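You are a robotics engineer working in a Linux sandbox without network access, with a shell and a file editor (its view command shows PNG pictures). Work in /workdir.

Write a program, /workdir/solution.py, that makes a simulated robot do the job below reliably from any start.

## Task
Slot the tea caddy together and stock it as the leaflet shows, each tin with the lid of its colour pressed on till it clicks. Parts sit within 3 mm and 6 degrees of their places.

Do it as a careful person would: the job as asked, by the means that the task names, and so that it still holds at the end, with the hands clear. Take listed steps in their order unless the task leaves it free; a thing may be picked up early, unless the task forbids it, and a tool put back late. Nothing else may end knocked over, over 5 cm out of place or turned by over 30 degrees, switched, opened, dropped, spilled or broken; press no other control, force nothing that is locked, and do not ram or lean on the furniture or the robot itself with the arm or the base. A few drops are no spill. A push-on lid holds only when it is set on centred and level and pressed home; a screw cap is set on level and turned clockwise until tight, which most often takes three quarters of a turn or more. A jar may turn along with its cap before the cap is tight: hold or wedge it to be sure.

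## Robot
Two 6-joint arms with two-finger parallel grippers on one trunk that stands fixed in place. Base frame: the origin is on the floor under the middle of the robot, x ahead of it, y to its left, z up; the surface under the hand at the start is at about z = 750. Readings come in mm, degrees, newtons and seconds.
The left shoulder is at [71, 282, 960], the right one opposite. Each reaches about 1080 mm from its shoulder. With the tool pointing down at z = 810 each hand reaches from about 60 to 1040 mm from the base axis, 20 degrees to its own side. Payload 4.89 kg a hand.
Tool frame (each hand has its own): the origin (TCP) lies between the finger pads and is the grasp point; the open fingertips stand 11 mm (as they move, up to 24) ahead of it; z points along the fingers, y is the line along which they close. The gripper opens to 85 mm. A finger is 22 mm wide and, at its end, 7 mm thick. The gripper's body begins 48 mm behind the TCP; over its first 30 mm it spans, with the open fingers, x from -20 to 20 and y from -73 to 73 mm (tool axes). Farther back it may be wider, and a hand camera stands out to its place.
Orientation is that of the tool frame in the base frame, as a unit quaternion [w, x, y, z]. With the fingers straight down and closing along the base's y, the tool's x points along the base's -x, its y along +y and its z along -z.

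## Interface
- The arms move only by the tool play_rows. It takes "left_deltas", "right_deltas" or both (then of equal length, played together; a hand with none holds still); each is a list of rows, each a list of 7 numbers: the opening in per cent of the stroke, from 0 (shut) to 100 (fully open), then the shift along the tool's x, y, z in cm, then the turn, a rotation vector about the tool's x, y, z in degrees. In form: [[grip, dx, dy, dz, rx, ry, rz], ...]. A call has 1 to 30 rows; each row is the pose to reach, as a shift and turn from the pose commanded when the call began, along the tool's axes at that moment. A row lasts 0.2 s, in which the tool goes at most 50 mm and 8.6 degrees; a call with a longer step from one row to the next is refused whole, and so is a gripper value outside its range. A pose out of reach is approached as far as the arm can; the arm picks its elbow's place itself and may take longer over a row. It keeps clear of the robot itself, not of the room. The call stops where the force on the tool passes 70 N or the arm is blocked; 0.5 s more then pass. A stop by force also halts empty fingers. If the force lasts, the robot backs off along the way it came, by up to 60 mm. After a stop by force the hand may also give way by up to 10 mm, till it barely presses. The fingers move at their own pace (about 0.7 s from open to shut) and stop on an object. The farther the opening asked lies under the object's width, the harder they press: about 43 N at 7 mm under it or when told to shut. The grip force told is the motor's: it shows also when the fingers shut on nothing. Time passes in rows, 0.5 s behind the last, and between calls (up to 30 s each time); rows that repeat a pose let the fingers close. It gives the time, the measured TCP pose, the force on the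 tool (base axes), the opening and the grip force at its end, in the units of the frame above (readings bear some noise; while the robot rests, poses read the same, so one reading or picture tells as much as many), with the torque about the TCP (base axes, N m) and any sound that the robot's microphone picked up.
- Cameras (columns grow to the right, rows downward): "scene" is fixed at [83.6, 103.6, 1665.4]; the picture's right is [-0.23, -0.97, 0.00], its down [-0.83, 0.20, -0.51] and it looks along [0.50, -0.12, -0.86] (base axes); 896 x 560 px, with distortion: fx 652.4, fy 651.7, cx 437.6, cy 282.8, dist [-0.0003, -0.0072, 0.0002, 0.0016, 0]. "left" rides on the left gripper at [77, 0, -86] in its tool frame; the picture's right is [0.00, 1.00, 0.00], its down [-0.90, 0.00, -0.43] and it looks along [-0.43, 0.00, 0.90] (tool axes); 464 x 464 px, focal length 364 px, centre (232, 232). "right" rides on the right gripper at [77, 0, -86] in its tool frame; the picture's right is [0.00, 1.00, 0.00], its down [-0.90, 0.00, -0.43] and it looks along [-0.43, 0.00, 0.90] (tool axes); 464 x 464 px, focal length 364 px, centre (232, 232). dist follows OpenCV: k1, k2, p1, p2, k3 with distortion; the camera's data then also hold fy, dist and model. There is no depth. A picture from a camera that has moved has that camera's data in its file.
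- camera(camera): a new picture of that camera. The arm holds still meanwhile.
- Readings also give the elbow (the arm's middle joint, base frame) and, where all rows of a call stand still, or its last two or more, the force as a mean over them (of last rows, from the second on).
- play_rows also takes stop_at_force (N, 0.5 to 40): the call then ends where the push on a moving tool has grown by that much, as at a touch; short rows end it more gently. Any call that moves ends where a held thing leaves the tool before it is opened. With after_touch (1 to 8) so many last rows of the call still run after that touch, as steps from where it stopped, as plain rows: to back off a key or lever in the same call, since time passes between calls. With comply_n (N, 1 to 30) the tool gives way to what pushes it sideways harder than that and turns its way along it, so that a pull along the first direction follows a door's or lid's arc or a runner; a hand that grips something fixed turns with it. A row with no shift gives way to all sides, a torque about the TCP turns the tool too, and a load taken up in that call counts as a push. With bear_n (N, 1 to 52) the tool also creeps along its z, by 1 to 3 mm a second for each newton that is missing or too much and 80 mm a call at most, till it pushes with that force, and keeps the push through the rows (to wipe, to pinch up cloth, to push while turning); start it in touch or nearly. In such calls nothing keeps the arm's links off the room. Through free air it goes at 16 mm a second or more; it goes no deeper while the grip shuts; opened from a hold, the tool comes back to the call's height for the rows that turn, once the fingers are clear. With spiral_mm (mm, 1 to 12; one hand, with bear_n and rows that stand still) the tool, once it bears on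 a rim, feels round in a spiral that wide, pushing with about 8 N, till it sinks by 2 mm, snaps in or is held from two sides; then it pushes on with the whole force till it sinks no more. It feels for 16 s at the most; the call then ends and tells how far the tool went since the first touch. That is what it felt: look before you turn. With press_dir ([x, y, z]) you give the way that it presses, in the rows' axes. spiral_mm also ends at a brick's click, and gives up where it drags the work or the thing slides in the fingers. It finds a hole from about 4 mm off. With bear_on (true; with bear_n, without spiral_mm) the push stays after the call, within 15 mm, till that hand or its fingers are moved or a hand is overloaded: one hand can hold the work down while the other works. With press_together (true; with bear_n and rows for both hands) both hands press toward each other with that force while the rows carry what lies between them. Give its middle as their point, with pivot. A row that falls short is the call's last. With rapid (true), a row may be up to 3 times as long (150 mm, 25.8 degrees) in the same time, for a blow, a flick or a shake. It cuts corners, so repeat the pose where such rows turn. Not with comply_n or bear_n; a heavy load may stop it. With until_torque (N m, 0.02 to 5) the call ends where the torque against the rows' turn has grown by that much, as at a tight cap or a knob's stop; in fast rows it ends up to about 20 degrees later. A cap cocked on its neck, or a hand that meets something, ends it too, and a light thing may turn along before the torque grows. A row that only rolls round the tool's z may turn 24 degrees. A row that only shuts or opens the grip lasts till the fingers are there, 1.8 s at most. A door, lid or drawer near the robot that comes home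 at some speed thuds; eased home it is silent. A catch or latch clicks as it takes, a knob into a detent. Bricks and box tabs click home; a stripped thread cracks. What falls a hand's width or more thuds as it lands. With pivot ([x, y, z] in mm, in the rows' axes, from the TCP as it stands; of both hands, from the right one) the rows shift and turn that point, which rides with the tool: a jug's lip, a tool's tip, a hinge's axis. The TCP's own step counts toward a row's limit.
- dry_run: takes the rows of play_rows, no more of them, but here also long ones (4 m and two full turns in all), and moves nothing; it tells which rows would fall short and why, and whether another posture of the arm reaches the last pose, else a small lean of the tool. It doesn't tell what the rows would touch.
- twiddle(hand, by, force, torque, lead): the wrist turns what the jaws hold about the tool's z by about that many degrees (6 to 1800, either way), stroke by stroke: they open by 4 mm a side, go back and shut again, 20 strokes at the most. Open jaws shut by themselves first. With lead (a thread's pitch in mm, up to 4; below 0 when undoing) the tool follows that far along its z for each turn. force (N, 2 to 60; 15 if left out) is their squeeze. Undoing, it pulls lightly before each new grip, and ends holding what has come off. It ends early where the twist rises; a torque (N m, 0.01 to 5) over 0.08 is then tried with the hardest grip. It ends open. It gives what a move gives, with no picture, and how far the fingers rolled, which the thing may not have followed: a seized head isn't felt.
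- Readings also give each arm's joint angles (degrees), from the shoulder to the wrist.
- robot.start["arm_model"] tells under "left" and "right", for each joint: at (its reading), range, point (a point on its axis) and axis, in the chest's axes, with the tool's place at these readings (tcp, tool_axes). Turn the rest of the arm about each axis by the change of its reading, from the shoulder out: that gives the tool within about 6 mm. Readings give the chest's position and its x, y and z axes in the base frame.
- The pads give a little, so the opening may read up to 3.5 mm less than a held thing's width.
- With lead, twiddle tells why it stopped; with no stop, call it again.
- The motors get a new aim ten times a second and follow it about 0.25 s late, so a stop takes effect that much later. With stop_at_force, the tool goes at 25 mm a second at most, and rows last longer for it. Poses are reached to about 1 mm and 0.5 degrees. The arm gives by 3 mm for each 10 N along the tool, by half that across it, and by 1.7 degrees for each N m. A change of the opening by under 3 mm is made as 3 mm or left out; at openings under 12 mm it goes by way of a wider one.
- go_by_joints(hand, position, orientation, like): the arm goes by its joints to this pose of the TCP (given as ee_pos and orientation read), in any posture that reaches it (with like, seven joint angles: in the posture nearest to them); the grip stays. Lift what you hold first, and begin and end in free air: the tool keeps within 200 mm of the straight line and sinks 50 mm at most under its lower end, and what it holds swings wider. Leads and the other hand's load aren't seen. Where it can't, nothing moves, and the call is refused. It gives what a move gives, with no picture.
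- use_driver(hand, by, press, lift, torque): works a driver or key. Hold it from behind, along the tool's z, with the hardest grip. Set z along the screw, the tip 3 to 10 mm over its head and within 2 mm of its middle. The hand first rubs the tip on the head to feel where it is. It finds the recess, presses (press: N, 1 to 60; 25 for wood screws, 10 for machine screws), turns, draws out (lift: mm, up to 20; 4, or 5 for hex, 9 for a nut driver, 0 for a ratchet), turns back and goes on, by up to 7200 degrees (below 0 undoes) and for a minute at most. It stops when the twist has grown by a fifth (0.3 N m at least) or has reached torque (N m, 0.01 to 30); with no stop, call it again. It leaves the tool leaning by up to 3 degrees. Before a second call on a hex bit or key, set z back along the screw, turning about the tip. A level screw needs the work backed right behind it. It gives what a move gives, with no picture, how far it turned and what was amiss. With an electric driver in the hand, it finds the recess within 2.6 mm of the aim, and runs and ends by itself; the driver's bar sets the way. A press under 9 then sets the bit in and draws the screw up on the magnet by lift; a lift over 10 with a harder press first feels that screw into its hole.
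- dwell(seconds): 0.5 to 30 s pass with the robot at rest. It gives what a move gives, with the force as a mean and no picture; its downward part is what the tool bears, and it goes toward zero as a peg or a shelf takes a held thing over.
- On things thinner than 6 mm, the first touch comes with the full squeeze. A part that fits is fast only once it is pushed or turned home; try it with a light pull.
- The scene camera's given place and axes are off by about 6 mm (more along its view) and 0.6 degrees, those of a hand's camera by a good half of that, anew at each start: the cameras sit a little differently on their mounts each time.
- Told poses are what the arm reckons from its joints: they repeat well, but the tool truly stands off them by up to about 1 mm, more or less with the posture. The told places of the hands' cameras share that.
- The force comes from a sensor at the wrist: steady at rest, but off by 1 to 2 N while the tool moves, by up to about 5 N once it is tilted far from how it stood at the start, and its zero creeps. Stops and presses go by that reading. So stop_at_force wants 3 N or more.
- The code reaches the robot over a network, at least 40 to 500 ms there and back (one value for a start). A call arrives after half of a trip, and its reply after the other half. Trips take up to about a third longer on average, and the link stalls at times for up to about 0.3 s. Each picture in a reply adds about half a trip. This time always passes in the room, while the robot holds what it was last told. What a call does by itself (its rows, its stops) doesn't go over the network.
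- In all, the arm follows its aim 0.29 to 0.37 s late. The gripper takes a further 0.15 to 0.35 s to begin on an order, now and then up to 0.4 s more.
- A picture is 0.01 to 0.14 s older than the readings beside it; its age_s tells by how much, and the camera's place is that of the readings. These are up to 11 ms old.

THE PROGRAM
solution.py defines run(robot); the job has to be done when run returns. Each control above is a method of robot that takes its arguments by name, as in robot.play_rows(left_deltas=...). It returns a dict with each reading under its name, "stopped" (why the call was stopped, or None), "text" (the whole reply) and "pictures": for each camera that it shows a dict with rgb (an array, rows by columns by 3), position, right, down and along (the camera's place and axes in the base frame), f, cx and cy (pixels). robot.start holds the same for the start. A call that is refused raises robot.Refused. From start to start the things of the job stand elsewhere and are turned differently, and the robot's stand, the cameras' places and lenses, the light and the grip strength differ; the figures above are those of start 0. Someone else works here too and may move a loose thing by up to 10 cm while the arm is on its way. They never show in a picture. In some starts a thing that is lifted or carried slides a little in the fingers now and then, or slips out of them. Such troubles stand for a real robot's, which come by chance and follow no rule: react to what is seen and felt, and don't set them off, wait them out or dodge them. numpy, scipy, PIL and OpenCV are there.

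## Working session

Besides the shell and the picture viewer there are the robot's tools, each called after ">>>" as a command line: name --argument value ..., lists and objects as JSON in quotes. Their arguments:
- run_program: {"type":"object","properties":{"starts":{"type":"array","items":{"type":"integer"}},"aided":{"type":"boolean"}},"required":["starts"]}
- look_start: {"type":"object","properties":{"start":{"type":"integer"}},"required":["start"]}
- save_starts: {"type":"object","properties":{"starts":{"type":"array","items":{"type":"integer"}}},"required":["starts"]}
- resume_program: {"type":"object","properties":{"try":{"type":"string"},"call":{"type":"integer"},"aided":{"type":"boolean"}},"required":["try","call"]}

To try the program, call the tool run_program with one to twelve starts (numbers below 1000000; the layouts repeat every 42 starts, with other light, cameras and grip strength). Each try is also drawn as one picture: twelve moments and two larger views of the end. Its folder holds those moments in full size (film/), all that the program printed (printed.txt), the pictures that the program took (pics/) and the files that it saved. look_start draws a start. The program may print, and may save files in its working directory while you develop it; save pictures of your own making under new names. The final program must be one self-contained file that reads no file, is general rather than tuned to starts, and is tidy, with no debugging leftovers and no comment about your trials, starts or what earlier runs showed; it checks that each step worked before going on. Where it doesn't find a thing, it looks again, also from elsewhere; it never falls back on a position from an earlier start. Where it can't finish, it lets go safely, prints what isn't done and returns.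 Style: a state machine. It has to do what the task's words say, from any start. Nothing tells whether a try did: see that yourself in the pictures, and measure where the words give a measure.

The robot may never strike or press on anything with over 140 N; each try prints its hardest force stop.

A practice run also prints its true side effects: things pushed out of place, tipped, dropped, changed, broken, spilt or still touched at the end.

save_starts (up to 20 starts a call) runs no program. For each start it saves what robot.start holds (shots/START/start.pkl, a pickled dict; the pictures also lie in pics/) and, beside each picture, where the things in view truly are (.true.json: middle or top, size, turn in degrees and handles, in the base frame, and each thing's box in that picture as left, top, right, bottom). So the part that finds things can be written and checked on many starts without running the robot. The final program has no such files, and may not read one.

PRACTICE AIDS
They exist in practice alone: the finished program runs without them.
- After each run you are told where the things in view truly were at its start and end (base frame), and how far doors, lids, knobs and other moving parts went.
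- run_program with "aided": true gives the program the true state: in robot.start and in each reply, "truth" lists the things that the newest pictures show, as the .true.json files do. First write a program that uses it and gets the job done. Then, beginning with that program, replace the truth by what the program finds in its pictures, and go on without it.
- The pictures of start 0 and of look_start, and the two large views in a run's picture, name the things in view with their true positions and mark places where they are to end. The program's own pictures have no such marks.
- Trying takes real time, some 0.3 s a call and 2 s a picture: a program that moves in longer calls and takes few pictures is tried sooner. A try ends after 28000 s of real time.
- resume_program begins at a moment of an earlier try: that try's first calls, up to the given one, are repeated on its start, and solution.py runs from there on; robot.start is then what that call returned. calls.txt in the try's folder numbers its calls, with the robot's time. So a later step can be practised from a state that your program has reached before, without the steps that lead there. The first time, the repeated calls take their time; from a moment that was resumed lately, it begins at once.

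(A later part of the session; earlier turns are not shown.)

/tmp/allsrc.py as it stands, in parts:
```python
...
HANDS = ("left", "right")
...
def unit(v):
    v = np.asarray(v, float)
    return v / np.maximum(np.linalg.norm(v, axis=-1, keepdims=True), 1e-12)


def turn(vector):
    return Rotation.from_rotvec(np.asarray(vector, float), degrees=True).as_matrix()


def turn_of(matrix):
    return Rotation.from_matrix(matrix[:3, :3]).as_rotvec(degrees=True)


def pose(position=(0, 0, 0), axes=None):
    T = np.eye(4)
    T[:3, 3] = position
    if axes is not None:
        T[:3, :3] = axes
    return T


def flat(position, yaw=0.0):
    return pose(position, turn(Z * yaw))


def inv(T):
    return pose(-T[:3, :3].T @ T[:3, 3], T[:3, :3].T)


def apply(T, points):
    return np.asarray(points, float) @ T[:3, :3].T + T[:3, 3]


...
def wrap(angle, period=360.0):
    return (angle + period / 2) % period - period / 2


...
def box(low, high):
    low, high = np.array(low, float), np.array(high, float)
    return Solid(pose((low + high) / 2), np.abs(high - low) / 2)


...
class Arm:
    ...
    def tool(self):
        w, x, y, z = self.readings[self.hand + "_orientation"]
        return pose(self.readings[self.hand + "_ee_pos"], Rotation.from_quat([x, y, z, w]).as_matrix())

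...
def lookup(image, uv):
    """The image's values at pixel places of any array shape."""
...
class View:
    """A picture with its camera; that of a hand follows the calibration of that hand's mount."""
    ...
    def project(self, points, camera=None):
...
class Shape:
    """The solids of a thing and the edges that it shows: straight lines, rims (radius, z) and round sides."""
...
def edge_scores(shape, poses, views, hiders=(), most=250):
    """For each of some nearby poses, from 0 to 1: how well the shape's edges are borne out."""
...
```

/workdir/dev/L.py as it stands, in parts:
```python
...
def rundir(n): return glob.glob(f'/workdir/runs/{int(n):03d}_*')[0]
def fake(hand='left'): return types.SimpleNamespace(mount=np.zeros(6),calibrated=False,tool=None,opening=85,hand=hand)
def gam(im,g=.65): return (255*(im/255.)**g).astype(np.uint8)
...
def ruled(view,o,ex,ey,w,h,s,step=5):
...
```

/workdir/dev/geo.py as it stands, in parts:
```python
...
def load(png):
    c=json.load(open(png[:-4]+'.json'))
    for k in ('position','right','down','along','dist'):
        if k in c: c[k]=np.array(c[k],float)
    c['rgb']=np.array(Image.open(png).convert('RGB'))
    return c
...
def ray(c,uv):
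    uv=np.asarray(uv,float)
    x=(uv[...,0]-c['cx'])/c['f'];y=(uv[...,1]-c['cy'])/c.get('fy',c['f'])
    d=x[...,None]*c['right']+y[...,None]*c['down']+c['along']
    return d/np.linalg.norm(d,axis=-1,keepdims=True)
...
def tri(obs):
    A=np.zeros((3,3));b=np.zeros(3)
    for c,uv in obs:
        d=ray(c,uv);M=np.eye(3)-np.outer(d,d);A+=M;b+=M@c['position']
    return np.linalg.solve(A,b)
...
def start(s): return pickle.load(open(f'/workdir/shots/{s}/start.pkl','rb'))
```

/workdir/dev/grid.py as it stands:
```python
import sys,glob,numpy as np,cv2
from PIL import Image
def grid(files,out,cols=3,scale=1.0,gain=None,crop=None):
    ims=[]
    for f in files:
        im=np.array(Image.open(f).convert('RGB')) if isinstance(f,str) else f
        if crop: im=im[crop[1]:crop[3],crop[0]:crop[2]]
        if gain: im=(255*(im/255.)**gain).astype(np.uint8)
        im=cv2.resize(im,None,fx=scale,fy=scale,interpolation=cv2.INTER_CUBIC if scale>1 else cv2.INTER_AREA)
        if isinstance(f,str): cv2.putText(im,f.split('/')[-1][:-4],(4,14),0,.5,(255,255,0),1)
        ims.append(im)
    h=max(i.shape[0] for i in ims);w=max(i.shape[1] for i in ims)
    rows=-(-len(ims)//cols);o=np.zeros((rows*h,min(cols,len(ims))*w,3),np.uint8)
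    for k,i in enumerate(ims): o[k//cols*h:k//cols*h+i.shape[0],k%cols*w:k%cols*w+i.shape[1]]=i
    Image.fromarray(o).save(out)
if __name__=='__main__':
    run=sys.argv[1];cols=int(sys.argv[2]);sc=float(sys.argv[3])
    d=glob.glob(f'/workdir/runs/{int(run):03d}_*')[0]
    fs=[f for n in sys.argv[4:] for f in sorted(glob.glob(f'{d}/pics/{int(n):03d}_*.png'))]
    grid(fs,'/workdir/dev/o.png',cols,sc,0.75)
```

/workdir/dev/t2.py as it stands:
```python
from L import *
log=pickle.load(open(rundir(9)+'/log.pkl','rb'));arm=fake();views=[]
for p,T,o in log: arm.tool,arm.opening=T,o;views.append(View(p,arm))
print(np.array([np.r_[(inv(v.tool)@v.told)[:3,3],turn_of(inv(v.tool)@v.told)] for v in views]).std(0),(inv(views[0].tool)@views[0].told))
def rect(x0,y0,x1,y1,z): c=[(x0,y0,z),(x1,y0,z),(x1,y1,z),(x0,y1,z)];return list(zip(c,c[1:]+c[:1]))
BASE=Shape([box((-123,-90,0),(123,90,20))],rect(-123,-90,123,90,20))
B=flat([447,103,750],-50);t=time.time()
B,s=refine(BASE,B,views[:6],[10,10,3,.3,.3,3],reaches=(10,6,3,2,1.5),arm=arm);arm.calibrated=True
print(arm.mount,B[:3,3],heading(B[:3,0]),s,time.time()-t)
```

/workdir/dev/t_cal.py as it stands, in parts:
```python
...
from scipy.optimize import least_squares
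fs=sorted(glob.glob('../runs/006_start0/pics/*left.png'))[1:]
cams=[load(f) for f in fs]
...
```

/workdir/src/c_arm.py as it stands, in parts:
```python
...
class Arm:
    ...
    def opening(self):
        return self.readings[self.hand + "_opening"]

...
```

View /workdir/dev/o.png

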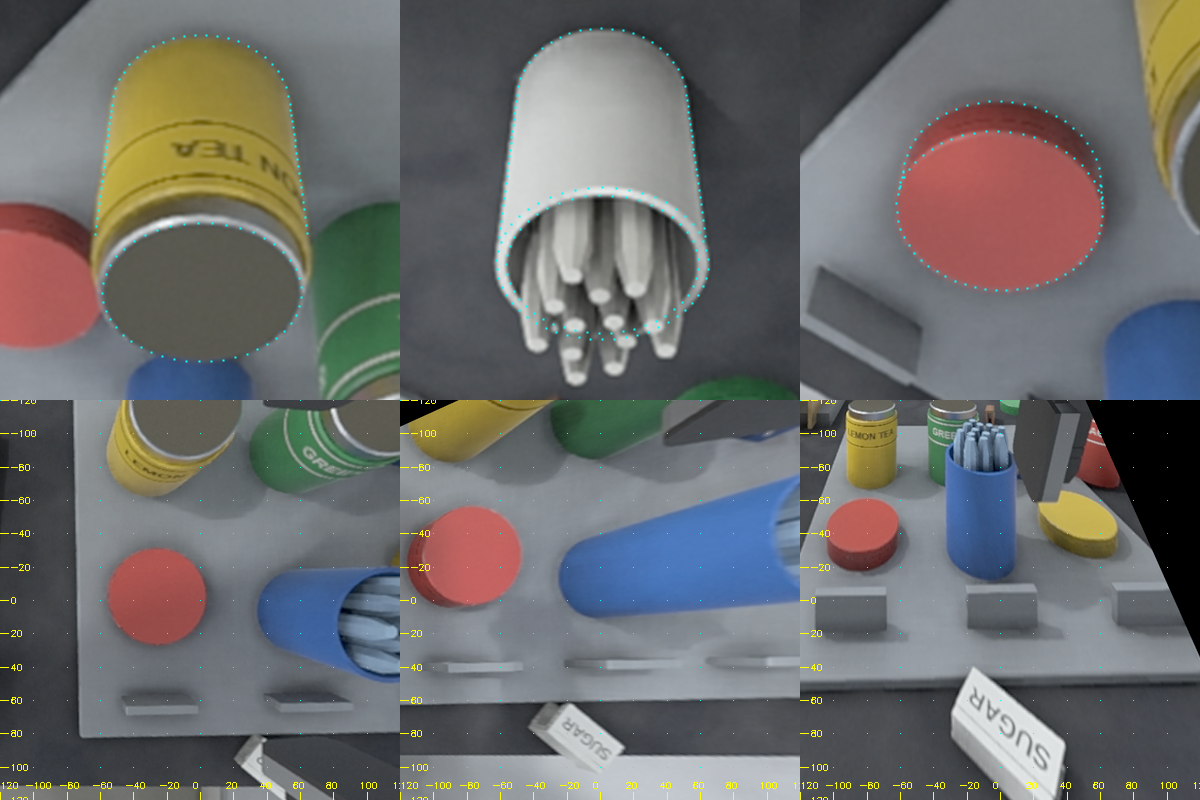

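```bash
cd /workdir
cd dev; cat >> L.py <<'E'
def shot(s):
    d=pickle.load(open(f'/workdir/shots/{s}/start.pkl','rb'))
    t=json.load(open(f'/workdir/shots/{s}/pics/000_scene.true.json'))['things']
    vs={'scene':View(d['pictures']['scene'])}
    for h in HANDS:
        a=fake(h);w,x,y,z=d[h+'_orientation'];a.tool=pose(d[h+'_ee_pos'],Rotation.from_quat([x,y,z,w]).as_matrix());vs[h]=View(d['pictures'][h],a)
    return d,t,vs
E
cat > t6.py <<'E'
from L import *
import collections
S=collections.defaultdict(list)
for s in range(32):
    d,t,vs=shot(s)
    for cam,v in vs.items():
        if cam=='scene':continue
        im=cv2.GaussianBlur(v.rgb.astype(np.float32),(0,0),1)
        def add(n,P):
            uv=v.project(P)
            if (lookup(v.clear,uv)>.99).all(): S[n].append(np.median(lookup(im,uv),0))
        for o in t:
            c=np.array(o['centre']);dd=unit((v.eye-c)*[1,1,0])
            if np.hypot(*(v.eye-c)[:2])<130 and ('tin' in o['name'] or 'pot' in o['name']):continue
            if 'tin' in o['name'] or 'pot' in o['name']: add(o['name'],np.array([c+turn(Z*a)@dd*25+Z*z for a in(-30,0,30) for z in(-20,-5,10)]))
            elif 'clip' in o['name']: add(o['name'],np.array([c+flat((0,0,0),o['yaw'])[:3,0]*a+Z*(o['foot_top_z'][1]-c[2]-2) for a in(-10,0,10)]))
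            elif 'base' in o['name']: add('base',apply(flat(c,o['yaw']),[[a,b,10] for a in(-68,0,68) for b in(-40,40)]))
            elif 'tall' in o['name']:
                add('table',apply(flat(c,o['yaw']),[[a,70,-60] for a in(-80,-40,0,40,80)]));add('wall',apply(flat(c,o['yaw']),[[a,0,51] for a in(-80,-40,0,40,80)]))
            if 'green' in o['name']: add('tray',apply(flat(c,-45 if s!=20 else 0),[[a,b,-37] for a in(-110,-50,50,100) for b in(-160,-70,90)]))
for n,l in S.items():
    a=np.array(l,np.float32);h=cv2.cvtColor(a[None]/255,cv2.COLOR_RGB2HSV)[0];h[:,0]=wrap(h[:,0]-120)+120
    print(f'{n:16s}',len(l),'H',np.percentile(h[:,0],[10,25,50,75,90]).round(),'S',np.percentile(h[:,1],[10,25,50,75,90]),'V',np.percentile(h[:,2],[10,50,90]))
ims=[]
for s in (2,7,8,10,13,17,20,25):
    d,t,vs=shot(s);ims.append(vs['right'].rgb)
grid(ims,'o.png',4,.75)
E
python3 t6.py
```

```text
wall             20 H [34. 35. 36. 37. 39.] S [0.23 0.41 0.46 0.49 0.5 ] V [0.2  0.51 0.6 ]
green tea tin    10 H [130. 132. 138. 139. 141.] S [0.48 0.5  0.57 0.61 0.62] V [0.16 0.19 0.25]
red tea tin      16 H [3. 3. 4. 5. 5.] S [0.61 0.7  0.73 0.79 0.8 ] V [0.25 0.34 0.42]
yellow tea tin   15 H [45. 45. 46. 47. 50.] S [0.76 0.77 0.81 0.84 0.86] V [0.25 0.37 0.48]
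white name clip  27 H [ 46.  64. 155. 196. 205.] S [0.03 0.04 0.06 0.08 0.1 ] V [0.35 0.51 0.6 ]
brown name clip  22 H [22. 23. 24. 26. 27.] S [0.19 0.37 0.47 0.49 0.54] V [0.24 0.28 0.45]
blue pot         13 H [217. 218. 219. 220. 220.] S [0.75 0.76 0.78 0.79 0.82] V [0.26 0.4  0.5 ]
white pot        12 H [ 36.  43.  65. 134. 169.] S [0.03 0.05 0.06 0.09 0.11] V [0.33 0.42 0.63]
table            16 H [-15. 205. 215. 223. 240.] S [0.04 0.05 0.08 0.12 0.18] V [0.12 0.15 0.18]
brown pot        13 H [23. 24. 26. 26. 27.] S [0.52 0.53 0.59 0.62 0.64] V [0.16 0.25 0.33]
base             1 H [30. 30. 30. 30. 30.] S [0.44 0.44 0.44 0.44 0.44] V [0.32 0.32 0.32]
tray             1 H [263. 263. 263. 263. 263.] S [0.01 0.01 0.01 0.01 0.01] V [0.23 0.23 0.23]
```

View /workdir/dev/o.png

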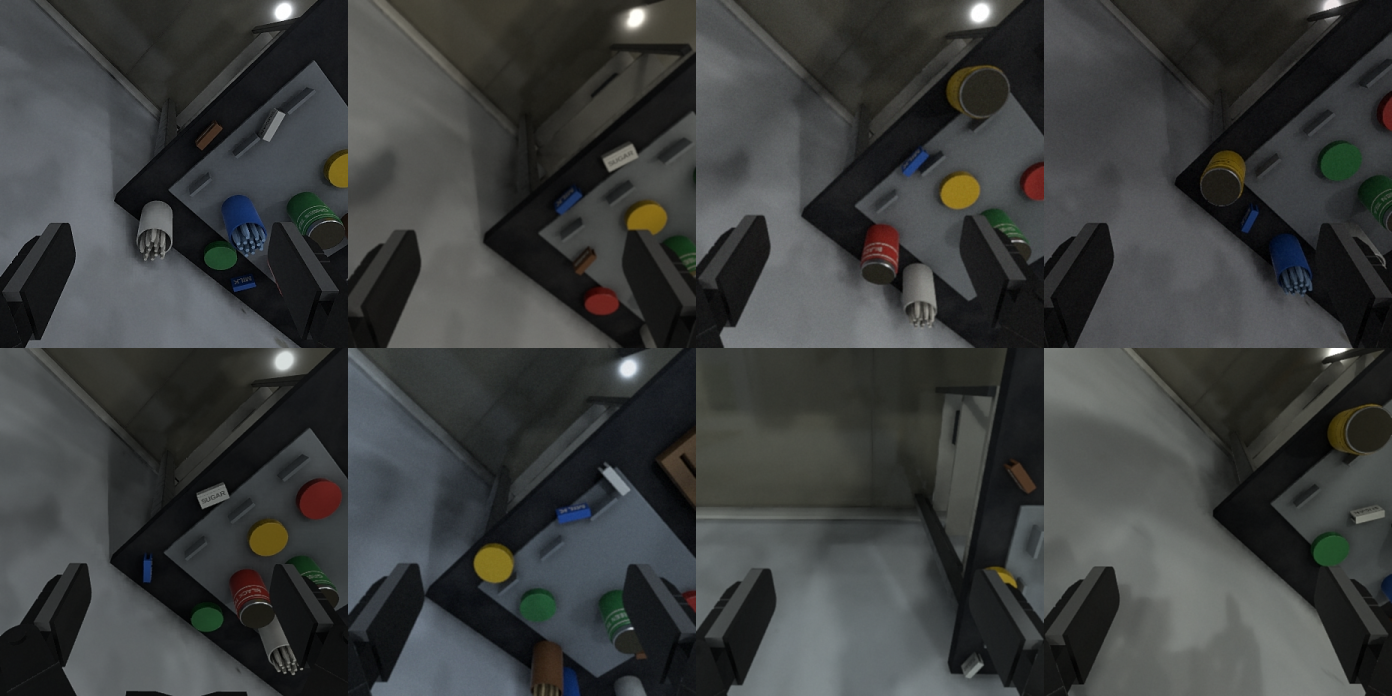

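```bash
cd /workdir/dev; cat > t7.py <<'E'
from t2 import *
from geo import load
for s in range(32):
    d,t,vs=shot(s)
    o=[np.r_[(inv(vs[h].tool)@vs[h].told)[:3,3],turn_of(inv(vs[h].tool)@vs[h].told),d[h+'_opening'],d['pictures'][h]['f']] for h in HANDS]
    for x in o:
        if abs(x-[77,0,-85.5,-20,-20,88.37,85.1,364.5]).max()>2: print(s,x)
NOM=pose([77,0,-85.55],turn([-20,-20,88.37]))
for r,skip in((4,0),(6,0)):
    for f in sorted(glob.glob(rundir(r)+'/pics/*left.png'))[1:14]:
        p=load(f);v=View(p,arm);v.tool=v.told@inv(NOM);v.opening=85;views.append(v)
F=flat(70*U+255*V+749.6*Z,-45)
def scan(name,a,b,d,rng,st=.5):
    sh=Shape([box((0,0,-500),(1,1,-499))],[(a,b)])
    ds=np.arange(-rng,rng+.01,st);G=np.array([F@pose(np.array(d)*k) for k in ds]);sc=edge_scores(sh,G,views)
    i=[k for k in range(1,len(ds)-1) if sc[k]>=sc[k-1] and sc[k]>=sc[k+1]];i=sorted(i,key=lambda k:-sc[k])[:3]
    print(name,[(float(np.dot(a,d)+ds[k]),round(float(sc[k]),2)) for k in i])
scan('left',(0,20,0),(0,600,0),X,20);scan('front',(20,0,0),(600,0,0),Y,20);scan('right',(700,20,0),(700,600,0),X,25)
scan('tray l',(355,40,6),(355,300,6),X,15);scan('tray r',(615,40,6),(615,300,6),X,15);scan('tray f',(370,30,6),(600,30,6),Y,15);scan('tray b',(370,322,6),(600,322,6),Y,15)
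for z in(22,24,26,28): scan(f'fin {z}',(470,52,z),(500,52,z),Y,10)
for x in(380,420,465,505,550,590): scan('finx',(x,50,7),(x,50,24),X,10)
for z in(8,16,18,20,22,24): scan(f'rack {z}',(100,325,z),(300,325,z),Y,15);scan(f'rack {z}',(100,445,z),(300,445,z),Y,15)
scan('rack l',(75,340,20),(75,430,20),X,15);scan('rack r',(320,340,20),(320,430,20),X,15)
for o in shot(0)[1]:
    if 'wall' in o['name']: print(apply(inv(F),o['centre']),end='')
from geo import tri
a,b=[load(rundir(4)+f'/pics/{n}_left.png') for n in('003','006')]
ims=[ruled(v,apply(F,[310,385,20]),U,-V,400,400,.4,10) for v in (views[22+5],)]+[gam(a['rgb'])]
v=[v for v in views if abs(v.tool[0,3]-696.9)<2][0]
d0=shot(2);ims.append(cv2.resize(gam(d0[2]['scene'].rgb[160:380,140:360]),None,fx=2,fy=2))
grid(ims,'o.png',3,1)
E
python3 t7.py | tail -n +6
```

```text
left [(1.0, 0.81), (-5.5, 0.09), (-16.5, 0.04)]
front [(-5.5, 0.71), (-17.0, 0.05), (3.5, 0.02)]
right [(696.0, 0.73), (712.0, 0.37)]
tray l [(354.0, 0.8)]
tray r [(613.5, 0.65)]
tray f [(29.0, 0.77)]
tray b [(319.0, 0.75), (336.5, 0.05)]
fin 22 [(52.5, 0.73), (44.0, 0.45), (60.0, 0.26)]
fin 24 [(54.0, 0.8), (45.5, 0.43)]
fin 26 [(54.5, 0.85), (50.5, 0.68), (47.5, 0.42)]
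fin 28 [(54.5, 0.81), (50.0, 0.67), (57.0, 0.52)]
finx [(383.5, 0.36), (378.0, 0.27), (389.5, 0.23)]
finx [(424.0, 0.39), (414.0, 0.23), (412.0, 0.23)]
finx [(467.0, 0.43), (472.0, 0.34), (470.5, 0.33)]
finx [(507.0, 0.46), (498.5, 0.44), (500.5, 0.44)]
finx [(552.0, 0.36), (556.0, 0.3), (545.0, 0.15)]
finx [(588.5, 0.54), (582.5, 0.53), (590.5, 0.53)]
rack 8 [(320.0, 0.16), (313.5, 0.05), (315.0, 0.05)]
rack 8 [(447.5, 0.16), (451.0, 0.02), (453.5, 0.01)]
rack 16 [(330.0, 0.14), (322.5, 0.1), (317.0, 0.04)]
rack 16 [(445.5, 0.18), (459.5, 0.1), (434.5, 0.01)]
rack 18 [(328.0, 0.16), (327.0, 0.16), (325.0, 0.12)]
rack 18 [(445.5, 0.18), (451.0, 0.07), (439.5, 0.01)]
rack 20 [(324.5, 0.25), (315.0, 0.04), (335.0, 0.03)]
rack 20 [(445.0, 0.22), (449.0, 0.06), (437.5, 0.02)]
rack 22 [(324.0, 0.29), (314.5, 0.04), (335.5, 0.03)]
rack 22 [(444.0, 0.23), (433.5, 0.02)]
rack 24 [(322.5, 0.22), (313.0, 0.04), (310.5, 0.03)]
rack 24 [(443.5, 0.23), (449.0, 0.03), (440.0, 0.02)]
rack l [(63.5, 0.56), (74.5, 0.39), (82.5, 0.37)]
rack r [(327.0, 0.54), (333.5, 0.48), (331.5, 0.46)]
[199.41 384.93  35.4 ][234.06 385.64  35.4 ][268.   385.64  35.4 ][302.65 384.93  35.4 ][165.47 384.93  30.4 ][131.53 384.93  30.4 ][ 97.58 384.93  60.4 ]
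```

View /workdir/dev/o.png

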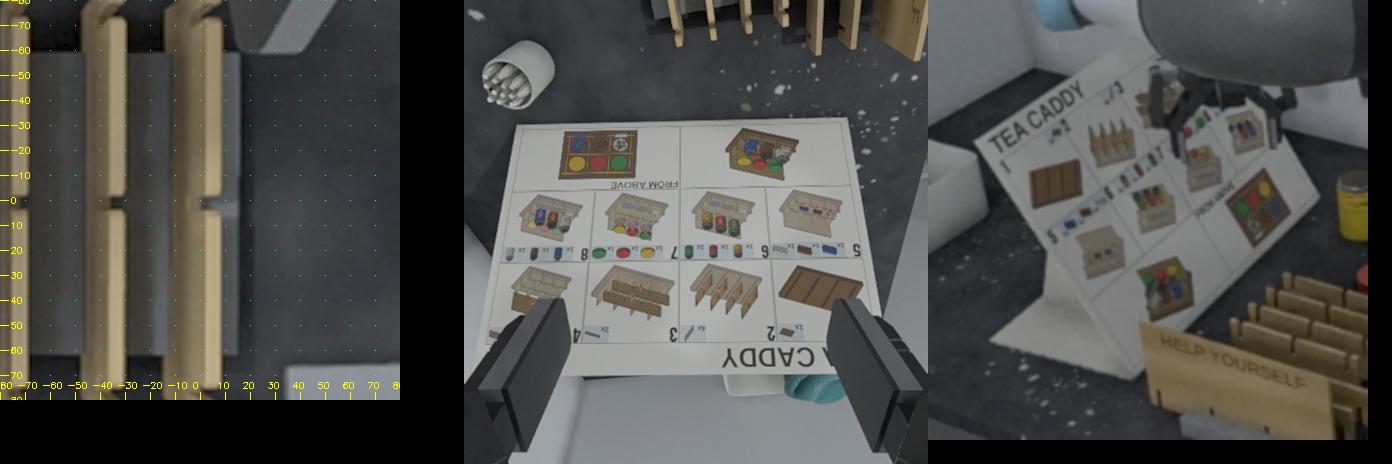

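```bash
cd /workdir
cd dev; cat > t8.py <<'E'
from geo import *
R='../runs/004_start0/pics/'
c={n:load(R+n+'_left.png') for n in('003','006','008','011','013')}
s=1.7
bl=tri([(c['003'],(383.5,118)),(c['006'],(584/s,(1017-789)/s))])
br=tri([(c['003'],(52,124.5)),(c['011'],((895-789)/s,(1041-789)/s)),(c['013'],((899-789)/s,18/s))])
g=tri([(c['003'],(621-464,164)),(c['011'],((1189-789)/s,(1152-789)/s)),(c['013'],((1167-789)/s,102/s))])
y=tri([(c['003'],(575-464,164)),(c['011'],((1069-789)/s,(1154-789)/s)),(c['013'],((1057-789)/s,105/s))])
b=tri([(c['011'],((1072-789)/s,(1100-789)/s)),(c['013'],((1060-789)/s,62/s))])
k=tri([(c['006'],(334/s,(1463-789)/s)),(c['008'],(303/s,335/s))])
ex=(br-bl)/np.linalg.norm(br-bl);print(bl,br,np.linalg.norm(br-bl),g,y,b,k)
up=k-bl;up-=ex*(up@ex);up/=np.linalg.norm(up);n=np.cross(ex,up);print(up,np.degrees(np.arcsin(up[2])))
def onp(c,uv):
    d=ray(c,uv);p=c['position']+d*((bl-c['position'])@n)/(d@n);return np.round([(p-bl)@ex,(p-bl)@up],1)
print('top',onp(c['008'],(622/s,653/s)))
for nm,uv in dict(g=(1189,1152),r=(1129,1153),y=(1069,1154),w=(1188,1098),br=(1131,1099),bl=(1072,1100),wc=(1189,1071),bc=(1073,1074),c0=(1235,1054),c1=(1018,1201)).items():print(nm,onp(c['011'],((uv[0]-789)/s,(uv[1]-789)/s)))
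E
python3 t8.py
```

```text
[729.35542911 469.85738004 758.14449535] [978.43997293 132.78008616 759.30012489] 419.12473978708425 [923.42242094 259.93837654 806.40135233] [952.38704285 216.39183206 810.49804295] [941.98965857 209.33375923 787.18882154] [868.17182344 436.46884347 914.52723166]
[0.4063137  0.30320218 0.86196149] 59.53753750073903
top [  0.  299.6]
g [285.2  58. ]
r [310.8  57.9]
y [336.3  57.8]
w [285.2  32.6]
br [310.2  32.5]
bl [336.1  32.3]
wc [284.5  19.3]
bc [336.3  19.4]
c0 [263.8  11.2]
c1 [356.7  78.3]
```

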